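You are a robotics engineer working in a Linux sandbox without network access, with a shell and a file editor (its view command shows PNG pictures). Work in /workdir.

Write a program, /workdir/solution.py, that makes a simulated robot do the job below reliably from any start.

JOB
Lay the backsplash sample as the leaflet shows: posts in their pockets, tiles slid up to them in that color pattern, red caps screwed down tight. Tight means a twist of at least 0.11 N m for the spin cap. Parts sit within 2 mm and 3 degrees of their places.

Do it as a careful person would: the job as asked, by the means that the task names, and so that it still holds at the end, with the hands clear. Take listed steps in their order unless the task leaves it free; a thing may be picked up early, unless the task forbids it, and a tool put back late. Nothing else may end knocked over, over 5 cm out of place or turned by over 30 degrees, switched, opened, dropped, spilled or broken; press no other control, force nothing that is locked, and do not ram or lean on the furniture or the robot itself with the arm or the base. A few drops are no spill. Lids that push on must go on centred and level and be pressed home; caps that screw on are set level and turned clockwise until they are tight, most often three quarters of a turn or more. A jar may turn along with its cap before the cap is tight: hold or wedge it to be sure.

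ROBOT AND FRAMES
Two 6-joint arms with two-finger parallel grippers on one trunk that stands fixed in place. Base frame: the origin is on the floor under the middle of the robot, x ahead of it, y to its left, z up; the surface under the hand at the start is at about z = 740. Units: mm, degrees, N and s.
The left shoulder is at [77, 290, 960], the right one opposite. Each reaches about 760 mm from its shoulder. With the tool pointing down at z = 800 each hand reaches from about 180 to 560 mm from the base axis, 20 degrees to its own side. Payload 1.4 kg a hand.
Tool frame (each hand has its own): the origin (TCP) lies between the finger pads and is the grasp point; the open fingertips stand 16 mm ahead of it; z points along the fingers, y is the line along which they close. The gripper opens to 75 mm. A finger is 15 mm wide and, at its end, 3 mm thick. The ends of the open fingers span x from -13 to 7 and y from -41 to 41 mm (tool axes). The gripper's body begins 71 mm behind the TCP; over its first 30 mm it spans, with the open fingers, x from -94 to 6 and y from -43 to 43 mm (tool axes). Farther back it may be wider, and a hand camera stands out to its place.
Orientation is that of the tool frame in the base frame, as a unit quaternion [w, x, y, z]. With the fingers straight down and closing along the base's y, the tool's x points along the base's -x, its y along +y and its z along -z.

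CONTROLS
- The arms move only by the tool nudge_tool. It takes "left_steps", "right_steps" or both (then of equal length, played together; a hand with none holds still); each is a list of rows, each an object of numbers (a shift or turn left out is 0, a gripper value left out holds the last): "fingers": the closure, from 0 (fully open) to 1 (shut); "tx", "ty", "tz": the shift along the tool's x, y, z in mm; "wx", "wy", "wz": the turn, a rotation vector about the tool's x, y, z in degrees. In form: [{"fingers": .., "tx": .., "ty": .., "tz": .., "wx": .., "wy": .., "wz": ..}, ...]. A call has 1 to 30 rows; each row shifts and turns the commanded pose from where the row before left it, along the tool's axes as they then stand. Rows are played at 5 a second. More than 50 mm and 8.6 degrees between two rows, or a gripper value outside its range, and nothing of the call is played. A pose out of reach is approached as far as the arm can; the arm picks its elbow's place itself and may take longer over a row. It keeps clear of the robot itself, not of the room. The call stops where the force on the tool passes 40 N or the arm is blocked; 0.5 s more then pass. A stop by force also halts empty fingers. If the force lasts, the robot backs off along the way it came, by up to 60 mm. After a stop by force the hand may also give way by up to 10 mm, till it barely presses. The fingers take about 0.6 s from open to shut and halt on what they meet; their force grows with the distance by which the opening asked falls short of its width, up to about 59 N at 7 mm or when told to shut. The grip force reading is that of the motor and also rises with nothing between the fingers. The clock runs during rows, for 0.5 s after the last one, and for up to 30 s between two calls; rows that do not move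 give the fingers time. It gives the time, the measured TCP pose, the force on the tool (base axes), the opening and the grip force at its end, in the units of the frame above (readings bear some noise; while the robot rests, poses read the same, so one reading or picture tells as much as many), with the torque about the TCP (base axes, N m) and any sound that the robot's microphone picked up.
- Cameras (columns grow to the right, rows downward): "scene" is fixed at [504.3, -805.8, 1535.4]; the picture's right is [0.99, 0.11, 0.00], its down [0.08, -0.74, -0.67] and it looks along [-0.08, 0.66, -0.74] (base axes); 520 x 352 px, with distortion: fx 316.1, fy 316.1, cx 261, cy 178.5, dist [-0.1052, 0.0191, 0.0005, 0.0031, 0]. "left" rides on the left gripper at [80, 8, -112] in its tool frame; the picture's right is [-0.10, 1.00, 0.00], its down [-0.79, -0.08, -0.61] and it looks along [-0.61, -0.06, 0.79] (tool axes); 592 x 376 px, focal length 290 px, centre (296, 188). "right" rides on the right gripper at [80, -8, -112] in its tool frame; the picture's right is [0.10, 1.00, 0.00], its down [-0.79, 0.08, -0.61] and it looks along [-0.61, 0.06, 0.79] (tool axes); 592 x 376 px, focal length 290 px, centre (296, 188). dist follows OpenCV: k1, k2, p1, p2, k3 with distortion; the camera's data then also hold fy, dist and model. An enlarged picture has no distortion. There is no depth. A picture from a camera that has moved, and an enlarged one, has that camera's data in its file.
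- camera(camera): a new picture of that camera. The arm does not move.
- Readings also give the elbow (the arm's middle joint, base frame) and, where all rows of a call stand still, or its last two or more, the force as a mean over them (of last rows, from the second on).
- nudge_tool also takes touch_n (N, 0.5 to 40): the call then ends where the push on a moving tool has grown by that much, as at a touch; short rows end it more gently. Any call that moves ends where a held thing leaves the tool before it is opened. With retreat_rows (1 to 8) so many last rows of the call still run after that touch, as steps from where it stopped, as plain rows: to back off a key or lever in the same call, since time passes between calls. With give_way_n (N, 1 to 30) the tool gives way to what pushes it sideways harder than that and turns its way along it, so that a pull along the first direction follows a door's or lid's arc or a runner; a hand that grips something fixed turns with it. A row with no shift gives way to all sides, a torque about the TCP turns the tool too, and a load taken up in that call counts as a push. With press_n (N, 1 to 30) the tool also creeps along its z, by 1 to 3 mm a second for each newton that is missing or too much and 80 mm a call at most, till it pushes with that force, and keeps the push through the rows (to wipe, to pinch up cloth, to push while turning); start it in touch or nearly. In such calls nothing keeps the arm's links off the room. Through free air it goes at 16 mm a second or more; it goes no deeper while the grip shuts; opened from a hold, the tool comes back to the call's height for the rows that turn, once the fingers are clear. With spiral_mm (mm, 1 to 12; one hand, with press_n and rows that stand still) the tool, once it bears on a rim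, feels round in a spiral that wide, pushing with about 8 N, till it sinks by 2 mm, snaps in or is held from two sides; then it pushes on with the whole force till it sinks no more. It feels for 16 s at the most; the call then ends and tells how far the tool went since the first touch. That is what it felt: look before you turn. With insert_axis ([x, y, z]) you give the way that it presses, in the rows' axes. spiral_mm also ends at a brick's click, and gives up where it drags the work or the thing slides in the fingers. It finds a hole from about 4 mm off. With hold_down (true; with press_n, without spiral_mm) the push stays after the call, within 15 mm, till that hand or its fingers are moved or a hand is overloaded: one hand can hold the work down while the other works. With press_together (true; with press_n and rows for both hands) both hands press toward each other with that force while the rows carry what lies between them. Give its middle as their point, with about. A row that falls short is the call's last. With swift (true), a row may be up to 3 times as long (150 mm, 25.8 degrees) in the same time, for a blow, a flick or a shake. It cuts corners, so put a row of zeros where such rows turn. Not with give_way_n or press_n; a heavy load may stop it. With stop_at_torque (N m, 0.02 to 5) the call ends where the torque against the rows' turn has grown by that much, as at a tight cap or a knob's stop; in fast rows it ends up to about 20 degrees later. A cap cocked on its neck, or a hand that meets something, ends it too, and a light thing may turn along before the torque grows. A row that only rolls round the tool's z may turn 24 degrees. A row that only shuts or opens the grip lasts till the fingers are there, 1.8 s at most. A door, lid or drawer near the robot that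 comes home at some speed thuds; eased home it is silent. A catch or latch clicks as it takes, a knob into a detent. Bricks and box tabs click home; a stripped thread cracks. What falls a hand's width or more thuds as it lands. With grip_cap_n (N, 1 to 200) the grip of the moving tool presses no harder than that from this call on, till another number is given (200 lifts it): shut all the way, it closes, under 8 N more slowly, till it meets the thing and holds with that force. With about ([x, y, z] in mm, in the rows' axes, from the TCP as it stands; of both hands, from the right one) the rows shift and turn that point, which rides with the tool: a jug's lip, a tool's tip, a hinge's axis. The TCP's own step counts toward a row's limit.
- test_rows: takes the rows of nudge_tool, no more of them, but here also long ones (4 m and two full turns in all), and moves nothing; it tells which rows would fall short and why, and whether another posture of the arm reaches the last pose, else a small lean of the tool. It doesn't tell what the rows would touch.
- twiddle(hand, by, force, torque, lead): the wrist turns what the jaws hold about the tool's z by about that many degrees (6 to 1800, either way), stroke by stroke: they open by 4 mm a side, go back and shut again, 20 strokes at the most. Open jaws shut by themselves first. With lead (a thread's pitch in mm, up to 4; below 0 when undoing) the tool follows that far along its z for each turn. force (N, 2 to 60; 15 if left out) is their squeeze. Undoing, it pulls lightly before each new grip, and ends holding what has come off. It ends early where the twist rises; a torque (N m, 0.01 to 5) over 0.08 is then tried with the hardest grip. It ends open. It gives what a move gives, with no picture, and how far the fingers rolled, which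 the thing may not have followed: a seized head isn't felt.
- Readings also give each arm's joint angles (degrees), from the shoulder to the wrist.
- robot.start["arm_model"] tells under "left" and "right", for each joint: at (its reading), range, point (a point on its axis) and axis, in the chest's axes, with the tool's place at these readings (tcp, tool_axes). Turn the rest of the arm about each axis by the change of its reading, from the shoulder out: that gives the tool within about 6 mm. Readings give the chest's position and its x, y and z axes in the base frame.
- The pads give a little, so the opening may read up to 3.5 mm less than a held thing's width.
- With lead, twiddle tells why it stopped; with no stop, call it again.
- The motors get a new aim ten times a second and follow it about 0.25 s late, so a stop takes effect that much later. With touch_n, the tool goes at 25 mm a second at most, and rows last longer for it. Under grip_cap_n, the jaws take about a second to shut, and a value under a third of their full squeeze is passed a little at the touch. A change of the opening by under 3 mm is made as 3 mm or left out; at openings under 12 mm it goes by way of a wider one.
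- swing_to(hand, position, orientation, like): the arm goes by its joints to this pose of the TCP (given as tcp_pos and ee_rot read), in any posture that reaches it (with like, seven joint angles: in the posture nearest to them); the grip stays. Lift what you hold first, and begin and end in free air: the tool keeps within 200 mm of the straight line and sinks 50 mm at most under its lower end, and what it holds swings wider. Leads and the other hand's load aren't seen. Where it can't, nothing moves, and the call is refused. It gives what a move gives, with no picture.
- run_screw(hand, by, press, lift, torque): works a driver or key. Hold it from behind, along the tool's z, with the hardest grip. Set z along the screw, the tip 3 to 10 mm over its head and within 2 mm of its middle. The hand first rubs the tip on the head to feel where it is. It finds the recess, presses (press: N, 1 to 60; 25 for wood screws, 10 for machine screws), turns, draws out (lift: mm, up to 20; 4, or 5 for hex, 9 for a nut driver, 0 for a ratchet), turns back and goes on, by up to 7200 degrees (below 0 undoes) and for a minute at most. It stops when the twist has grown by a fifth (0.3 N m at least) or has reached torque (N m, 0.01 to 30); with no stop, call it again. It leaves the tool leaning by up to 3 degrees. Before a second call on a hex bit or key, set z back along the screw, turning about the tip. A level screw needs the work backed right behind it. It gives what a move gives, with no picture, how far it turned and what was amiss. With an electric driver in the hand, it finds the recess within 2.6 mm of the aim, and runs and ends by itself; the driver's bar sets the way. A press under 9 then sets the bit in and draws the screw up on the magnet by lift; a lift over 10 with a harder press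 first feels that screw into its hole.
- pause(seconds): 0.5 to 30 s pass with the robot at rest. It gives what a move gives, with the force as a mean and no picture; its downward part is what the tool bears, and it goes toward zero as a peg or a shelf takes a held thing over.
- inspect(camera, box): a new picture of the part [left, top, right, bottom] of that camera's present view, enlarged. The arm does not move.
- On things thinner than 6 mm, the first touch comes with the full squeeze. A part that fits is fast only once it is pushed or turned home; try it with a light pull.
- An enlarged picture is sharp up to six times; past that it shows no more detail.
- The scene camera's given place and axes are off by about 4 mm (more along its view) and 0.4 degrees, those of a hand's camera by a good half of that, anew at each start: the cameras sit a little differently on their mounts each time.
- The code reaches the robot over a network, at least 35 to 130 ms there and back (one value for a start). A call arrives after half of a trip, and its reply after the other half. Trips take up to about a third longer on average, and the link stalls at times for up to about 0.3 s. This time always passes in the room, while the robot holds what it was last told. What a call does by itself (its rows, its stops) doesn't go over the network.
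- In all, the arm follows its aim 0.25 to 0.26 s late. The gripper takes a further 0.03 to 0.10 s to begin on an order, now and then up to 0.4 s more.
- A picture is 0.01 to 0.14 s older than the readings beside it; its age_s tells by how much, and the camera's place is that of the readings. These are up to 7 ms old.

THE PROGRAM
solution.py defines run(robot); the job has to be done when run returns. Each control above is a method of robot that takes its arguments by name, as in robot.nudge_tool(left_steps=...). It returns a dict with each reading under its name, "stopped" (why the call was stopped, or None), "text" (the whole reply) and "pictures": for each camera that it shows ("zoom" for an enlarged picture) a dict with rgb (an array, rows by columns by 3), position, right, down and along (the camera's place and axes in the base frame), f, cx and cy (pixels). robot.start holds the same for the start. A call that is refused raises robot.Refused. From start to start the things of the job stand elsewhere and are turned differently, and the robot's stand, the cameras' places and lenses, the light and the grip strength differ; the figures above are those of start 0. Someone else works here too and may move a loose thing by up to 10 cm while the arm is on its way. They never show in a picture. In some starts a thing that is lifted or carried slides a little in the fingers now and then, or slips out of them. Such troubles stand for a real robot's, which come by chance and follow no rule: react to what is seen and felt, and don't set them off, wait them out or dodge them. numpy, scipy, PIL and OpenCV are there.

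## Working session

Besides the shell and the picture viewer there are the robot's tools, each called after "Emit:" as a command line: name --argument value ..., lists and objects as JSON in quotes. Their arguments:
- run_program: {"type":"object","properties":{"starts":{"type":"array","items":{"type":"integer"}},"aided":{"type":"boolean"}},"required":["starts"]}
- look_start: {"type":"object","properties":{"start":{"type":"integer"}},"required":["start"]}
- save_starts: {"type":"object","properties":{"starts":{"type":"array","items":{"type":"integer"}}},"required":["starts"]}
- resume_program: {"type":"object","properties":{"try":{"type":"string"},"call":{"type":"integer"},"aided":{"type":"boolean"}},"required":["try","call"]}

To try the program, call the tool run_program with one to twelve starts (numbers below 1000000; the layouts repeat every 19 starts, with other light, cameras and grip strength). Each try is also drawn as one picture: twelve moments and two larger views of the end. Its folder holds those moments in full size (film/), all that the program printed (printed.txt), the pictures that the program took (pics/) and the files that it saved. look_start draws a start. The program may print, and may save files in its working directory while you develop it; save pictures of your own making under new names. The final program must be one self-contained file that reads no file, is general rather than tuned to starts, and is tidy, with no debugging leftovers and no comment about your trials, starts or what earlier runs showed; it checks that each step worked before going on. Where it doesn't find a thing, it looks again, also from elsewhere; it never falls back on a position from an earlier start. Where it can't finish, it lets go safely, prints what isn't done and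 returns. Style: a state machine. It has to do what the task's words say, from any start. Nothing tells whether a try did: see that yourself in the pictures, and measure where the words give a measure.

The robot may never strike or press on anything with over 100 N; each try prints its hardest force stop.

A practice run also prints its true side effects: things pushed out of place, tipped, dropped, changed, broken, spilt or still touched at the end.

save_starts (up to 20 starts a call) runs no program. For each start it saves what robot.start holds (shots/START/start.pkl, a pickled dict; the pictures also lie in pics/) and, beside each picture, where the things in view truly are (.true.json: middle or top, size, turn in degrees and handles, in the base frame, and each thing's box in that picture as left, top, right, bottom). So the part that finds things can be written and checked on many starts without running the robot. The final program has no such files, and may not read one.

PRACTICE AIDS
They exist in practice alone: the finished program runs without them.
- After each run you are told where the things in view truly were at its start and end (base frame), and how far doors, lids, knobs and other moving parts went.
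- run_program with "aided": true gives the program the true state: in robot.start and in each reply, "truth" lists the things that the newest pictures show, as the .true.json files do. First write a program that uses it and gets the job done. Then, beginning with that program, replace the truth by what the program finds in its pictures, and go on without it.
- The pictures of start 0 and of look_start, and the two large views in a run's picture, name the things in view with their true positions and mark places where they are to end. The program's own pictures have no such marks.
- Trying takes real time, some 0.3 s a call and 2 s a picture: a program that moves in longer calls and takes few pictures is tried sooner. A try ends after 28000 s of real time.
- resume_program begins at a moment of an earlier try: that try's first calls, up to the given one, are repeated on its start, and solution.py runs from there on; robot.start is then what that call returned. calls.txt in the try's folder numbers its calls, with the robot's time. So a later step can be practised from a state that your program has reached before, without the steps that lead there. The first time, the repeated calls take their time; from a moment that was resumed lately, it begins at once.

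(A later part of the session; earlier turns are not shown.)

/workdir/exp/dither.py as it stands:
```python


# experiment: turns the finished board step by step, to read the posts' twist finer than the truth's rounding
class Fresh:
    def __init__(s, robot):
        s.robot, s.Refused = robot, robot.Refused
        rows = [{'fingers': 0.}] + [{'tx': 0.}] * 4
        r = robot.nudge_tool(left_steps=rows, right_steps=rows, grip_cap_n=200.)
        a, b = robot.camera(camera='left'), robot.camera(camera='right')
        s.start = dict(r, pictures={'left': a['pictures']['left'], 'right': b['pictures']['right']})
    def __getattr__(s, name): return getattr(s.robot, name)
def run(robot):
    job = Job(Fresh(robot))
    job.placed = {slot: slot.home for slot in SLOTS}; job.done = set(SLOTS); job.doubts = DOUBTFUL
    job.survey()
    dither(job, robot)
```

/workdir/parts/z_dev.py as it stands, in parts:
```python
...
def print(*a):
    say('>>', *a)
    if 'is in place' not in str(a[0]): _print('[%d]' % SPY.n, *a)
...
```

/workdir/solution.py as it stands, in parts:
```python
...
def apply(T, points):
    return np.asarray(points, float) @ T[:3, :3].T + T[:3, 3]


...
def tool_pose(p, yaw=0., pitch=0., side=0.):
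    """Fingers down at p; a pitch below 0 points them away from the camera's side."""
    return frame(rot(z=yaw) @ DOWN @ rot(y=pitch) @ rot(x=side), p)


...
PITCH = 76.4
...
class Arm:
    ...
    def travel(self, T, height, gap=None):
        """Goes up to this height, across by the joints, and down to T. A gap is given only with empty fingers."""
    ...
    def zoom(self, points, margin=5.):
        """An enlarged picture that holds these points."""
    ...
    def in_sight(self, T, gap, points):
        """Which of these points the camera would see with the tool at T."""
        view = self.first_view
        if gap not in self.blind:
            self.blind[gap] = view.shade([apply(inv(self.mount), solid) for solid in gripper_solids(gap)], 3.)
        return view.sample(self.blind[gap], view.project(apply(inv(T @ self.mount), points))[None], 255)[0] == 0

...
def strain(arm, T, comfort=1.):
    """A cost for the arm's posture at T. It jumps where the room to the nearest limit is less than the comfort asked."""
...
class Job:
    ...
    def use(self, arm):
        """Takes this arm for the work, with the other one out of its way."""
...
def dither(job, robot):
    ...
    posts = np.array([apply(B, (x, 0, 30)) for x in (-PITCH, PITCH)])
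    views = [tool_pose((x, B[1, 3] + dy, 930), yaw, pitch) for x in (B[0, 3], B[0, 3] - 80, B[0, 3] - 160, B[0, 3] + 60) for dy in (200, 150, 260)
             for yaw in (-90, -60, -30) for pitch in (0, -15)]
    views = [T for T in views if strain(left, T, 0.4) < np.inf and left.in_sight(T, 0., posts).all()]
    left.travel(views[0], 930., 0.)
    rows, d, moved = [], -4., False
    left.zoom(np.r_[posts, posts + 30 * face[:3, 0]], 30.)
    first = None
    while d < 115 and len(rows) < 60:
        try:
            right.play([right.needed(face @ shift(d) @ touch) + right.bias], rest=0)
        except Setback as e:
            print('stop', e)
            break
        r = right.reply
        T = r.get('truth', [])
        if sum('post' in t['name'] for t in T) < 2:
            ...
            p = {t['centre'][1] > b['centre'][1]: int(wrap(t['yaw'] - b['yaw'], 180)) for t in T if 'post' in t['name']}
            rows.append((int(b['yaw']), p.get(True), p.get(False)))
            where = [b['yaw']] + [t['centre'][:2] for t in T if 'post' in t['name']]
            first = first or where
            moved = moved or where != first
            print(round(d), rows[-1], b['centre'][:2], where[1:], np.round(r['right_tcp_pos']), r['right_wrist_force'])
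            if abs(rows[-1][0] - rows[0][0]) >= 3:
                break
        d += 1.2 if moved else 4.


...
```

```bash
cd /workdir && cp solution.py tmp/dither_try.py && cp tmp/final_056.py solution.py && cmp tmp/final_056.py solution.py && echo restored; d=$(ls -d runs/*start255 | tail -1); echo $d; cat $d/printed.txt
```

```text
restored
runs/060_start255
face [ 424. -291.  745.] [0.98 0.2  0.  ] gap 0.0 touch [ 420. -292.  764.] [ 0.  0. -1.]
-4 (103, -2, -3) [470.0, -111.0] [[454.0, -36.0], [487.0, -186.0]] [ 409. -300.  764.] [-1.3, 0.6, 1.5]
0 (103, -2, -3) [470.0, -111.0] [[453.0, -36.0], [487.0, -186.0]] [ 409. -299.  762.] [-3.5, 0.1, 1.5]
1 (103, -2, -3) [470.0, -111.0] [[453.0, -36.0], [487.0, -186.0]] [ 409. -299.  762.] [-3.1, -1.3, -0.1]
2 (103, -2, -2) [470.0, -111.0] [[453.0, -36.0], [487.0, -186.0]] [ 410. -299.  762.] [-3.7, -0.8, 0.1]
4 (103, -2, -2) [470.0, -111.0] [[453.0, -36.0], [487.0, -186.0]] [ 410. -299.  762.] [-3.6, -0.8, 1.3]
5 (103, -2, -2) [470.0, -111.0] [[453.0, -36.0], [487.0, -186.0]] [ 410. -299.  762.] [-3.8, -0.9, 0.8]
6 (103, -2, -2) [470.0, -111.0] [[453.0, -36.0], [487.0, -186.0]] [ 410. -299.  762.] [-4.5, -0.5, 0.6]
7 (103, -2, -2) [470.0, -111.0] [[453.0, -36.0], [487.0, -185.0]] [ 410. -299.  762.] [-5.0, -1.0, 1.6]
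8 (103, -2, -2) [470.0, -111.0] [[453.0, -36.0], [487.0, -185.0]] [ 410. -299.  762.] [-4.6, -0.2, 1.7]
10 (103, -2, -2) [470.0, -111.0] [[453.0, -36.0], [487.0, -185.0]] [ 410. -299.  762.] [-4.8, -1.6, 1.2]
11 (103, -2, -2) [470.0, -111.0] [[453.0, -36.0], [487.0, -185.0]] [ 410. -299.  762.] [-4.8, -0.8, 1.0]
12 (103, -2, -2) [470.0, -111.0] [[453.0, -36.0], [487.0, -185.0]] [ 410. -299.  762.] [-4.2, -1.0, 1.1]
13 (103, -2, -2) [470.0, -111.0] [[453.0, -36.0], [487.0, -185.0]] [ 410. -299.  762.] [-5.3, -0.7, 1.3]
14 (103, -2, -2) [470.0, -111.0] [[453.0, -36.0], [487.0, -185.0]] [ 411. -298.  762.] [-4.6, -0.5, 0.8]
16 (103, -2, -2) [470.0, -111.0] [[453.0, -36.0], [487.0, -185.0]] [ 411. -298.  762.] [-5.2, -1.6, 2.8]
17 (103, -2, -2) [470.0, -111.0] [[453.0, -36.0], [487.0, -185.0]] [ 411. -298.  762.] [-4.9, -0.7, 2.5]
18 (103, -2, -2) [470.0, -111.0] [[453.0, -36.0], [487.0, -185.0]] [ 411. -298.  762.] [-6.2, -1.6, 2.9]
19 (103, -2, -2) [470.0, -111.0] [[453.0, -36.0], [487.0, -185.0]] [ 411. -298.  762.] [-6.6, -0.8, 3.9]
20 (103, -2, -2) [470.0, -111.0] [[453.0, -36.0], [487.0, -185.0]] [ 411. -298.  762.] [-6.1, -1.4, 2.3]
22 (103, -2, -2) [470.0, -111.0] [[453.0, -36.0], [487.0, -185.0]] [ 411. -298.  762.] [-6.0, -1.6, 2.0]
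23 (103, -2, -2) [470.0, -111.0] [[453.0, -36.0], [487.0, -185.0]] [ 411. -298.  762.] [-6.1, -2.3, 3.8]
24 (103, -2, -2) [470.0, -111.0] [[453.0, -36.0], [487.0, -185.0]] [ 411. -298.  762.] [-6.4, -1.5, 2.2]
25 (103, -2, -2) [470.0, -111.0] [[453.0, -36.0], [487.0, -185.0]] [ 412. -298.  762.] [-6.5, -1.6, 2.2]
26 (103, -2, -2) [470.0, -111.0] [[453.0, -36.0], [487.0, -185.0]] [ 412. -298.  762.] [-6.2, -1.4, 3.2]
28 (103, -2, -2) [470.0, -111.0] [[453.0, -36.0], [487.0, -185.0]] [ 412. -298.  762.] [-6.7, -1.7, 2.3]
29 (103, -2, -2) [470.0, -111.0] [[453.0, -36.0], [487.0, -185.0]] [ 412. -298.  762.] [-6.0, -2.3, 3.7]
30 (103, -2, -2) [470.0, -111.0] [[453.0, -36.0], [487.0, -185.0]] [ 412. -298.  762.] [-7.9, -2.6, 3.2]
31 (103, -2, -2) [470.0, -111.0] [[453.0, -36.0], [487.0, -185.0]] [ 412. -298.  763.] [-8.0, -2.1, 3.3]
32 (103, -2, -2) [470.0, -111.0] [[453.0, -36.0], [487.0, -185.0]] [ 412. -298.  762.] [-9.2, -2.0, 3.3]
34 (103, -2, -2) [470.0, -111.0] [[454.0, -36.0], [487.0, -185.0]] [ 412. -298.  763.] [-7.5, -1.8, 4.1]
35 (103, -2, -2) [470.0, -111.0] [[454.0, -36.0], [487.0, -185.0]] [ 412. -298.  763.] [-7.3, -2.4, 4.3]
36 (103, -2, -2) [470.0, -111.0] [[454.0, -36.0], [487.0, -185.0]] [ 412. -298.  763.] [-7.3, -2.8, 3.9]
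37 (103, -2, -2) [470.0, -111.0] [[454.0, -36.0], [487.0, -185.0]] [ 412. -298.  763.] [-7.4, -2.2, 3.3]
38 (103, -2, -2) [470.0, -111.0] [[454.0, -36.0], [487.0, -185.0]] [ 412. -298.  763.] [-8.3, -3.6, 4.3]
40 (103, -2, -2) [470.0, -111.0] [[454.0, -36.0], [487.0, -185.0]] [ 412. -298.  763.] [-7.8, -2.3, 4.1]
41 (103, -2, -2) [470.0, -111.0] [[454.0, -36.0], [487.0, -185.0]] [ 413. -298.  763.] [-8.1, -2.9, 5.0]
42 (103, -2, -2) [470.0, -111.0] [[454.0, -36.0], [487.0, -185.0]] [ 413. -298.  763.] [-9.2, -2.5, 4.0]
43 (103, -2, -2) [470.0, -111.0] [[454.0, -36.0], [487.0, -185.0]] [ 413. -298.  763.] [-9.1, -2.0, 4.4]
44 (103, -2, -2) [470.0, -111.0] [[454.0, -36.0], [487.0, -185.0]] [ 413. -298.  763.] [-8.9, -3.1, 4.7]
46 (103, -2, -2) [470.0, -111.0] [[454.0, -36.0], [487.0, -185.0]] [ 413. -298.  763.] [-9.1, -2.1, 4.6]
47 (103, -2, -2) [471.0, -111.0] [[454.0, -36.0], [487.0, -185.0]] [ 413. -298.  763.] [-8.5, -3.4, 4.3]
48 (103, -2, -2) [471.0, -111.0] [[454.0, -36.0], [487.0, -185.0]] [ 413. -298.  763.] [-9.3, -2.6, 4.0]
49 (103, -2, -2) [471.0, -111.0] [[454.0, -36.0], [487.0, -185.0]] [ 413. -298.  763.] [-9.0, -3.4, 4.0]
50 (103, -2, -2) [471.0, -111.0] [[454.0, -36.0], [487.0, -185.0]] [ 413. -298.  763.] [-10.5, -3.0, 5.5]
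52 (103, -2, -2) [471.0, -111.0] [[454.0, -36.0], [487.0, -185.0]] [ 413. -298.  763.] [-8.7, -2.3, 4.6]
53 (103, -2, -2) [471.0, -111.0] [[454.0, -36.0], [487.0, -185.0]] [ 414. -298.  763.] [-9.5, -3.3, 4.7]
54 (103, -2, -2) [471.0, -111.0] [[454.0, -36.0], [487.0, -185.0]] [ 414. -298.  763.] [-10.5, -2.7, 4.2]
55 (103, -2, -2) [471.0, -111.0] [[454.0, -36.0], [488.0, -185.0]] [ 414. -298.  763.] [-9.5, -3.1, 5.1]
56 (103, -2, -2) [471.0, -111.0] [[454.0, -36.0], [488.0, -185.0]] [ 414. -298.  763.] [-10.7, -3.4, 5.0]
58 (103, -2, -2) [471.0, -111.0] [[454.0, -36.0], [488.0, -185.0]] [ 414. -298.  763.] [-9.8, -2.6, 4.1]
59 (103, -2, -2) [471.0, -111.0] [[454.0, -36.0], [488.0, -185.0]] [ 414. -298.  763.] [-9.8, -3.3, 4.8]
60 (104, -2, -2) [475.0, -108.0] [[456.0, -34.0], [493.0, -182.0]] [ 422. -297.  763.] [-6.9, -2.8, 5.8]
61 (105, -1, -2) [479.0, -105.0] [[458.0, -31.0], [499.0, -179.0]] [ 430. -294.  763.] [-10.1, -2.5, 4.3]
62 (105, -1, -2) [479.0, -105.0] [[458.0, -31.0], [499.0, -179.0]] [ 430. -294.  763.] [-9.1, -2.8, 4.7]
64 (105, -1, -2) [479.0, -105.0] [[458.0, -31.0], [499.0, -179.0]] [ 430. -294.  763.] [-9.2, -2.6, 3.6]
65 (105, -1, -2) [479.0, -105.0] [[458.0, -31.0], [499.0, -179.0]] [ 431. -294.  763.] [-8.8, -2.8, 4.1]
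66 (105, -1, -2) [479.0, -105.0] [[458.0, -31.0], [499.0, -179.0]] [ 431. -294.  763.] [-9.5, -3.0, 4.7]
67 (105, -1, -2) [479.0, -105.0] [[458.0, -31.0], [499.0, -179.0]] [ 431. -294.  763.] [-10.2, -3.2, 4.8]
68 (105, -1, -2) [479.0, -105.0] [[458.0, -31.0], [499.0, -178.0]] [ 431. -294.  763.] [-9.7, -2.2, 4.6]
70 (105, -1, -2) [479.0, -105.0] [[458.0, -31.0], [499.0, -178.0]] [ 431. -294.  763.] [-8.9, -2.4, 4.7]
```

```bash
cd /workdir && sed -e 's/d += 1.2 if moved else 4\./d += 2.5 if moved else 4./' -e 's/len(rows) < 60/len(rows) < 34/' tmp/dither_try.py > solution.py && python3 -m py_compile solution.py && tail -2 runs/056_start250/calls.txt
```

```text
574 867.1 s nudge_tool
575 867.9 s swing_to
```

Emit:
resume_program --try "056_start250" --call 575 --aided true

```text
start 250: the program ran to its end; ended at 925 s after 53 calls; force stops 0; side effects: ti backer is still touched; picture: runs/061_start250/film.png
truly, at the start (base frame, mm): tile backer board middle [317.0, -153.0, 749.0], turned 99.0 degrees; green long tile middle [498.0, -499.0, 758.0], turned -96.0 degrees; white long tile middle [457.0, 179.0, 758.0], turned -99.0 degrees; green long tile middle [378.0, 192.0, 758.0], turned -99.0 degrees; white half tile middle [419.0, -491.0, 758.0], turned -96.0 degrees; blue half tile middle [339.0, -482.0, 758.0], turned -96.0 degrees; leveling post middle [197.0, 212.0, 764.0], turned -6.0 degrees; leveling post middle [407.0, -393.0, 762.0], turned -155.0 degrees; spin cap middle [303.0, 233.0, 760.0], turned 152.0 degrees; spin cap middle [418.0, -582.0, 759.0], turned 149.0 degrees; left tile board middle [344.0, 197.0, 747.0], turned -99.0 degrees; right tile board middle [384.0, -487.0, 747.0], turned -96.0 degrees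; teal crew t-shirt middle [672.0, 263.0, 784.0], its own corners (two of the hem, then the upper outer ends) [[578.0, 255.0, 743.0], [682.0, 282.0, 742.0], [591.0, 134.0, 752.0], [603.0, 322.0, 741.0]], the middle of its top edge [782.0, 231.0, 744.0], 12% lying open
truly, at the end (base frame, mm): tile backer board middle [319.0, -153.0, 749.0], turned 100.0 degrees; green long tile middle [345.0, -149.0, 758.0], turned 100.0 degrees; white long tile middle [280.0, -82.0, 758.0], turned -80.0 degrees; green long tile middle [305.0, -233.0, 758.0], turned -80.0 degrees; white half tile middle [364.0, -261.0, 758.0], turned -81.0 degrees; blue half tile middle [326.0, -35.0, 758.0], turned 100.0 degrees; leveling post middle [332.0, -228.0, 768.0], turned -82.0 degrees; leveling post middle [306.0, -77.0, 768.0], turned -82.0 degrees; spin cap middle [306.0, -77.0, 776.0], turned 3.0 degrees; spin cap middle [332.0, -228.0, 776.0], turned 7.0 degrees; right tile board middle [384.0, -487.0, 747.0], turned -96.0 degrees; left tile board middle [344.0, 197.0, 747.0], turned -99.0 degrees; tile leaflet middle [695.0, -205.0, 873.0], turned -101.0 degrees
] [4.3, -0.3, 5.2]
20 (100, -2, -2) [319.0, -153.0] [[332.0, -228.0], [306.0, -77.0]] [ 436. -306.  770.] [4.7, -0.3, 5.9]
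24 (100, -2, -2) [319.0, -153.0] [[332.0, -228.0], [306.0, -77.0]] [ 435. -306.  770.] [4.6, 0.6, 3.6]
28 (100, -2, -2) [319.0, -153.0] [[332.0, -228.0], [306.0, -77.0]] [ 433. -306.  770.] [4.8, 1.0, 3.6]
32 (100, -2, -2) [319.0, -153.0] [[332.0, -228.0], [306.0, -77.0]] [ 430. -307.  770.] [4.7, 0.7, 2.9]
36 (100, -2, -2) [319.0, -153.0] [[332.0, -228.0], [306.0, -77.0]] [ 427. -307.  770.] [5.4, 1.0, 3.0]
40 (100, -2, -2) [319.0, -153.0] [[332.0, -228.0], [306.0, -77.0]] [ 424. -308.  770.] [4.4, 0.3, 4.4]
44 (100, -2, -2) [319.0, -153.0] [[332.0, -228.0], [306.0, -77.0]] [ 419. -309.  770.] [4.6, 0.5, 3.8]
48 (100, -2, -2) [319.0, -153.0] [[332.0, -228.0], [306.0, -77.0]] [ 415. -310.  770.] [6.0, 1.2, 2.7]
52 (100, -2, -2) [319.0, -153.0] [[332.0, -228.0], [306.0, -77.0]] [ 411. -310.  770.] [5.2, 0.0, 3.6]
56 (100, -2, -2) [319.0, -153.0] [[332.0, -228.0], [306.0, -77.0]] [ 408. -311.  770.] [5.3, 0.7, 3.9]
60 (100, -2, -2) [319.0, -153.0] [[332.0, -228.0], [306.0, -77.0]] [ 403. -312.  770.] [4.0, 0.0, 3.9]
64 (100, -2, -2) [319.0, -153.0] [[332.0, -228.0], [306.0, -77.0]] [ 400. -312.  770.] [4.3, -0.1, 3.4]
68 (100, -2, -2) [319.0, -153.0] [[332.0, -228.0], [306.0, -77.0]] [ 397. -313.  770.] [4.7, 0.1, 3.2]
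72 (100, -2, -2) [319.0, -153.0] [[332.0, -228.0], [306.0, -77.0]] [ 392. -314.  770.] [5.2, 0.0, 3.1]
76 (100, -2, -2) [319.0, -153.0] [[332.0, -228.0], [306.0, -77.0]] [ 389. -314.  770.] [5.1, 0.6, 3.6]
80 (100, -2, -2) [319.0, -153.0] [[332.0, -228.0], [306.0, -77.0]] [ 385. -315.  770.] [5.1, 1.0, 4.1]
84 (100, -2, -2) [319.0, -153.0] [[332.0, -228.0], [306.0, -77.0]] [ 381. -316.  770.] [4.8, 0.1, 4.7]
88 (100, -2, -2) [319.0, -153.0] [[332.0, -228.0], [306.0, -77.0]] [ 378. -317.  770.] [4.7, -0.1, 4.6]
92 (100, -2, -2) [319.0, -153.0] [[332.0, -228.0], [306.0, -77.0]] [ 373. -318.  770.] [4.6, -0.5, 3.4]
96 (100, -2, -2) [319.0, -153.0] [[332.0, -228.0], [306.0, -77.0]] [ 368. -318.  770.] [5.8, 1.0, 1.9]
100 (100, -2, -2) [319.0, -153.0] [[332.0, -228.0], [306.0, -77.0]] [ 365. -319.  770.] [4.1, 0.0, 4.1]
104 (100, -2, -2) [319.0, -153.0] [[332.0, -228.0], [306.0, -77.0]] [ 361. -320.  770.] [4.7, 0.7, 3.6]
108 (100, -2, -2) [319.0, -153.0] [[332.0, -228.0], [306.0, -77.0]] [ 357. -320.  770.] [6.1, 0.7, 4.9]
112 (100, -2, -2) [319.0, -153.0] [[332.0, -228.0], [306.0, -77.0]] [ 353. -321.  770.] [5.2, -0.1, 4.1]
```

```bash
cd /workdir && cp tmp/final_056.py solution.py && cmp tmp/final_056.py solution.py && cmp solution.py runs/056_start260/solution.py && echo restored; d=$(ls -d runs/*start250 | tail -1); echo $d; cut -c1-110 $d/printed.txt
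```

```text
restored
runs/061_start250
face [ 422. -306.  745.] [-0.99 -0.13  0.  ] gap 0.0 touch [ 426. -305.  764.] [ 0.  0. -1.]
-4 (100, -2, -2) [319.0, -153.0] [[332.0, -228.0], [306.0, -77.0]] [ 439. -304.  770.] [1.6, -0.9, 7.2]
0 (100, -2, -2) [319.0, -153.0] [[332.0, -228.0], [306.0, -77.0]] [ 439. -304.  770.] [3.7, -0.5, 6.7]
4 (100, -2, -2) [319.0, -153.0] [[332.0, -228.0], [306.0, -77.0]] [ 438. -304.  770.] [2.6, -1.7, 7.6]
8 (100, -2, -2) [319.0, -153.0] [[332.0, -228.0], [306.0, -77.0]] [ 438. -305.  770.] [3.1, -0.9, 7.0]
12 (100, -2, -2) [319.0, -153.0] [[332.0, -228.0], [306.0, -77.0]] [ 437. -305.  770.] [3.3, -0.5, 6.6]
16 (100, -2, -2) [319.0, -153.0] [[332.0, -228.0], [306.0, -77.0]] [ 436. -306.  770.] [4.3, -0.3, 5.2]
20 (100, -2, -2) [319.0, -153.0] [[332.0, -228.0], [306.0, -77.0]] [ 436. -306.  770.] [4.7, -0.3, 5.9]
24 (100, -2, -2) [319.0, -153.0] [[332.0, -228.0], [306.0, -77.0]] [ 435. -306.  770.] [4.6, 0.6, 3.6]
28 (100, -2, -2) [319.0, -153.0] [[332.0, -228.0], [306.0, -77.0]] [ 433. -306.  770.] [4.8, 1.0, 3.6]
32 (100, -2, -2) [319.0, -153.0] [[332.0, -228.0], [306.0, -77.0]] [ 430. -307.  770.] [4.7, 0.7, 2.9]
36 (100, -2, -2) [319.0, -153.0] [[332.0, -228.0], [306.0, -77.0]] [ 427. -307.  770.] [5.4, 1.0, 3.0]
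40 (100, -2, -2) [319.0, -153.0] [[332.0, -228.0], [306.0, -77.0]] [ 424. -308.  770.] [4.4, 0.3, 4.4]
44 (100, -2, -2) [319.0, -153.0] [[332.0, -228.0], [306.0, -77.0]] [ 419. -309.  770.] [4.6, 0.5, 3.8]
48 (100, -2, -2) [319.0, -153.0] [[332.0, -228.0], [306.0, -77.0]] [ 415. -310.  770.] [6.0, 1.2, 2.7]
52 (100, -2, -2) [319.0, -153.0] [[332.0, -228.0], [306.0, -77.0]] [ 411. -310.  770.] [5.2, 0.0, 3.6]
56 (100, -2, -2) [319.0, -153.0] [[332.0, -228.0], [306.0, -77.0]] [ 408. -311.  770.] [5.3, 0.7, 3.9]
60 (100, -2, -2) [319.0, -153.0] [[332.0, -228.0], [306.0, -77.0]] [ 403. -312.  770.] [4.0, 0.0, 3.9]
64 (100, -2, -2) [319.0, -153.0] [[332.0, -228.0], [306.0, -77.0]] [ 400. -312.  770.] [4.3, -0.1, 3.4]
68 (100, -2, -2) [319.0, -153.0] [[332.0, -228.0], [306.0, -77.0]] [ 397. -313.  770.] [4.7, 0.1, 3.2]
72 (100, -2, -2) [319.0, -153.0] [[332.0, -228.0], [306.0, -77.0]] [ 392. -314.  770.] [5.2, 0.0, 3.1]
76 (100, -2, -2) [319.0, -153.0] [[332.0, -228.0], [306.0, -77.0]] [ 389. -314.  770.] [5.1, 0.6, 3.6]
80 (100, -2, -2) [319.0, -153.0] [[332.0, -228.0], [306.0, -77.0]] [ 385. -315.  770.] [5.1, 1.0, 4.1]
84 (100, -2, -2) [319.0, -153.0] [[332.0, -228.0], [306.0, -77.0]] [ 381. -316.  770.] [4.8, 0.1, 4.7]
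88 (100, -2, -2) [319.0, -153.0] [[332.0, -228.0], [306.0, -77.0]] [ 378. -317.  770.] [4.7, -0.1, 4.6]
92 (100, -2, -2) [319.0, -153.0] [[332.0, -228.0], [306.0, -77.0]] [ 373. -318.  770.] [4.6, -0.5, 3.4]
96 (100, -2, -2) [319.0, -153.0] [[332.0, -228.0], [306.0, -77.0]] [ 368. -318.  770.] [5.8, 1.0, 1.9]
100 (100, -2, -2) [319.0, -153.0] [[332.0, -228.0], [306.0, -77.0]] [ 365. -319.  770.] [4.1, 0.0, 4.1]
104 (100, -2, -2) [319.0, -153.0] [[332.0, -228.0], [306.0, -77.0]] [ 361. -320.  770.] [4.7, 0.7, 3.6]
108 (100, -2, -2) [319.0, -153.0] [[332.0, -228.0], [306.0, -77.0]] [ 357. -320.  770.] [6.1, 0.7, 4.9]
112 (100, -2, -2) [319.0, -153.0] [[332.0, -228.0], [306.0, -77.0]] [ 353. -321.  770.] [5.2, -0.1, 4.1]
```

```bash
cd /workdir && printf 'def run(robot):\n    robot.camera(camera="scene")\n' > solution.py
```

```text
(no output)
```

Emit:
resume_program --try "056_start250" --call 575 --aided true

```text
start 250: the program ran to its end; ended at 868 s after 1 calls; force stops 0; side effects: none; picture: runs/062_start250/film.png
truly, at the start (base frame, mm): tile backer board middle [317.0, -153.0, 749.0], turned 99.0 degrees; green long tile middle [498.0, -499.0, 758.0], turned -96.0 degrees; white long tile middle [457.0, 179.0, 758.0], turned -99.0 degrees; green long tile middle [378.0, 192.0, 758.0], turned -99.0 degrees; white half tile middle [419.0, -491.0, 758.0], turned -96.0 degrees; blue half tile middle [339.0, -482.0, 758.0], turned -96.0 degrees; leveling post middle [197.0, 212.0, 764.0], turned -6.0 degrees; leveling post middle [407.0, -393.0, 762.0], turned -155.0 degrees; spin cap middle [303.0, 233.0, 760.0], turned 152.0 degrees; spin cap middle [418.0, -582.0, 759.0], turned 149.0 degrees; left tile board middle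 [344.0, 197.0, 747.0], turned -99.0 degrees; right tile board middle [384.0, -487.0, 747.0], turned -96.0 degrees; teal crew t-shirt middle [672.0, 263.0, 784.0], its own corners (two of the hem, then the upper outer ends) [[578.0, 255.0, 743.0], [682.0, 282.0, 742.0], [591.0, 134.0, 752.0], [603.0, 322.0, 741.0]], the middle of its top edge [782.0, 231.0, 744.0], 12% lying open
truly, at the end (base frame, mm): tile backer board middle [319.0, -153.0, 749.0], turned 100.0 degrees; green long tile middle [345.0, -149.0, 758.0], turned 100.0 degrees; white long tile middle [280.0, -82.0, 758.0], turned -80.0 degrees; green long tile middle [305.0, -233.0, 758.0], turned -80.0 degrees; white half tile middle [365.0, -262.0, 758.0], turned -81.0 degrees; blue half tile middle [326.0, -35.0, 758.0], turned 100.0 degrees; spin cap middle [306.0, -77.0, 776.0], turned 3.0 degrees; spin cap middle [332.0, -228.0, 776.0], turned 7.0 degrees; right tile board middle [384.0, -487.0, 747.0], turned -96.0 degrees; left tile board middle [344.0, 197.0, 747.0], turned -99.0 degrees; bearing ring middle [540.0, 650.0, 760.0], turned -90.0 degrees; diverter board middle [550.0, 685.0, 748.0], turned -90.0 degrees
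```

```bash
cd /workdir && cp tmp/final_056.py solution.py && cmp solution.py runs/056_start260/solution.py && echo restored
```

```text
restored
```

```bash
cd /workdir && cat > exp/look_core.py <<'E'


def dither(job, robot):
    left, right = job.arms
    B = job.board
    job.use(left)
    posts = np.array([apply(B, (x, 0, 30)) for x in (-PITCH, PITCH)])
    views = [tool_pose((x, B[1, 3] + dy, 930), yaw, pitch) for x in (B[0, 3], B[0, 3] - 80, B[0, 3] - 160, B[0, 3] + 60) for dy in (200, 150, 260)
             for yaw in (-90, -60, -30) for pitch in (0, -15)]
    views = [T for T in views if strain(left, T, 0.4) < np.inf and left.in_sight(T, 0., posts).all()]
    left.travel(views[0], 930., 0.)
    left.zoom(posts, 30.)
    for t in robot.pause(seconds=0.5).get('truth', []):
        if 'post' in t['name'] or 'backer' in t['name']:
            print(t['name'], t['centre'], t['yaw'])
E
cat tmp/final_056.py exp/look_core.py exp/dither.py > solution.py && python3 -m py_compile solution.py
```

```text
(no output)
```

Emit:
resume_program --try "056_start250" --call 575 --aided true

```text
start 250: the program ran to its end; ended at 903 s after 26 calls; force stops 0; side effects: none; picture: runs/063_start250/film.png
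truly, at the start (base frame, mm): tile backer board middle [317.0, -153.0, 749.0], turned 99.0 degrees; green long tile middle [498.0, -499.0, 758.0], turned -96.0 degrees; white long tile middle [457.0, 179.0, 758.0], turned -99.0 degrees; green long tile middle [378.0, 192.0, 758.0], turned -99.0 degrees; white half tile middle [419.0, -491.0, 758.0], turned -96.0 degrees; blue half tile middle [339.0, -482.0, 758.0], turned -96.0 degrees; leveling post middle [197.0, 212.0, 764.0], turned -6.0 degrees; leveling post middle [407.0, -393.0, 762.0], turned -155.0 degrees; spin cap middle [303.0, 233.0, 760.0], turned 152.0 degrees; spin cap middle [418.0, -582.0, 759.0], turned 149.0 degrees; left tile board middle [344.0, 197.0, 747.0], turned -99.0 degrees; right tile board middle [384.0, -487.0, 747.0], turned -96.0 degrees; teal crew t-shirt middle [672.0, 263.0, 784.0], its own corners (two of the hem, then the upper outer ends) [[578.0, 255.0, 743.0], [682.0, 282.0, 742.0], [591.0, 134.0, 752.0], [603.0, 322.0, 741.0]], the middle of its top edge [782.0, 231.0, 744.0], 12% lying open
truly, at the end (base frame, mm): tile backer board middle [319.0, -153.0, 749.0], turned 100.0 degrees; green long tile middle [345.0, -149.0, 758.0], turned 100.0 degrees; white long tile middle [280.0, -82.0, 758.0], turned -80.0 degrees; green long tile middle [305.0, -233.0, 758.0], turned -80.0 degrees; white half tile middle [365.0, -262.0, 758.0], turned -81.0 degrees; blue half tile middle [326.0, -35.0, 758.0], turned 100.0 degrees; leveling post middle [332.0, -228.0, 768.0], turned -83.0 degrees; leveling post middle [306.0, -77.0, 768.0], turned -82.0 degrees; spin cap middle [306.0, -77.0, 776.0], turned 3.0 degrees; spin cap middle [332.0, -228.0, 776.0], turned 7.0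 degrees; right tile board middle [384.0, -487.0, 747.0], turned -96.0 degrees; left tile board middle [344.0, 197.0, 747.0], turned -99.0 degrees; teal crew t-shirt middle [672.0, 263.0, 784.0], its own corners (two of the hem, then the upper outer ends) [[578.0, 255.0, 743.0], [682.0, 282.0, 742.0], [591.0, 134.0, 752.0], [603.0, 322.0, 741.0]], the middle of its top edge [782.0, 231.0, 744.0], 12% lying open
tile backer board [319.0, -153.0, 749.0] 100.0
leveling post [332.0, -228.0, 768.0] -83.0
leveling post [306.0, -77.0, 768.0] -82.0
```

```bash
cd /workdir && cp tmp/final_056.py solution.py && cmp solution.py runs/056_start260/solution.py && echo restored
```

```text
restored
```

```bash
cd /workdir && pkill -f 'lt 1026' ; sleep 1; for s in 249 255 260; do cmp solution.py runs/056_start$s/solution.py && echo "same as tested $s"; done; python3 -m py_compile solution.py && echo compiles; grep -n -i "truth\|open(\|imwrite\|pickle\|experiment\|dither" solution.py; tail -8 solution.py; for s in $(seq 249 260); do echo -n "$s: "; tail -1 runs/056_start$s/printed.txt; done
```

```text
same as tested 249
same as tested 255
same as tested 260
compiles
        except (Setback, self.robot.Refused) as trouble:
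            print(f'The hands may not be clear: {trouble}.')
        left = [str(slot) for slot in SLOTS if slot not in self.done]
        print('Not done: ' + ', '.join(left) + '.' if left else 'The sample is laid and both caps are tight.')


def run(robot):
    Job(robot).run()
249: The sample is laid and both caps are tight.
250: The sample is laid and both caps are tight.
251: The sample is laid and both caps are tight.
252: The sample is laid and both caps are tight.
253: The sample is laid and both caps are tight.
254: The sample is laid and both caps are tight.
255: The sample is laid and both caps are tight.
256: The sample is laid and both caps are tight.
257: The sample is laid and both caps are tight.
258: The sample is laid and both caps are tight.
259: The sample is laid and both caps are tight.
260: The sample is laid and both caps are tight.
```

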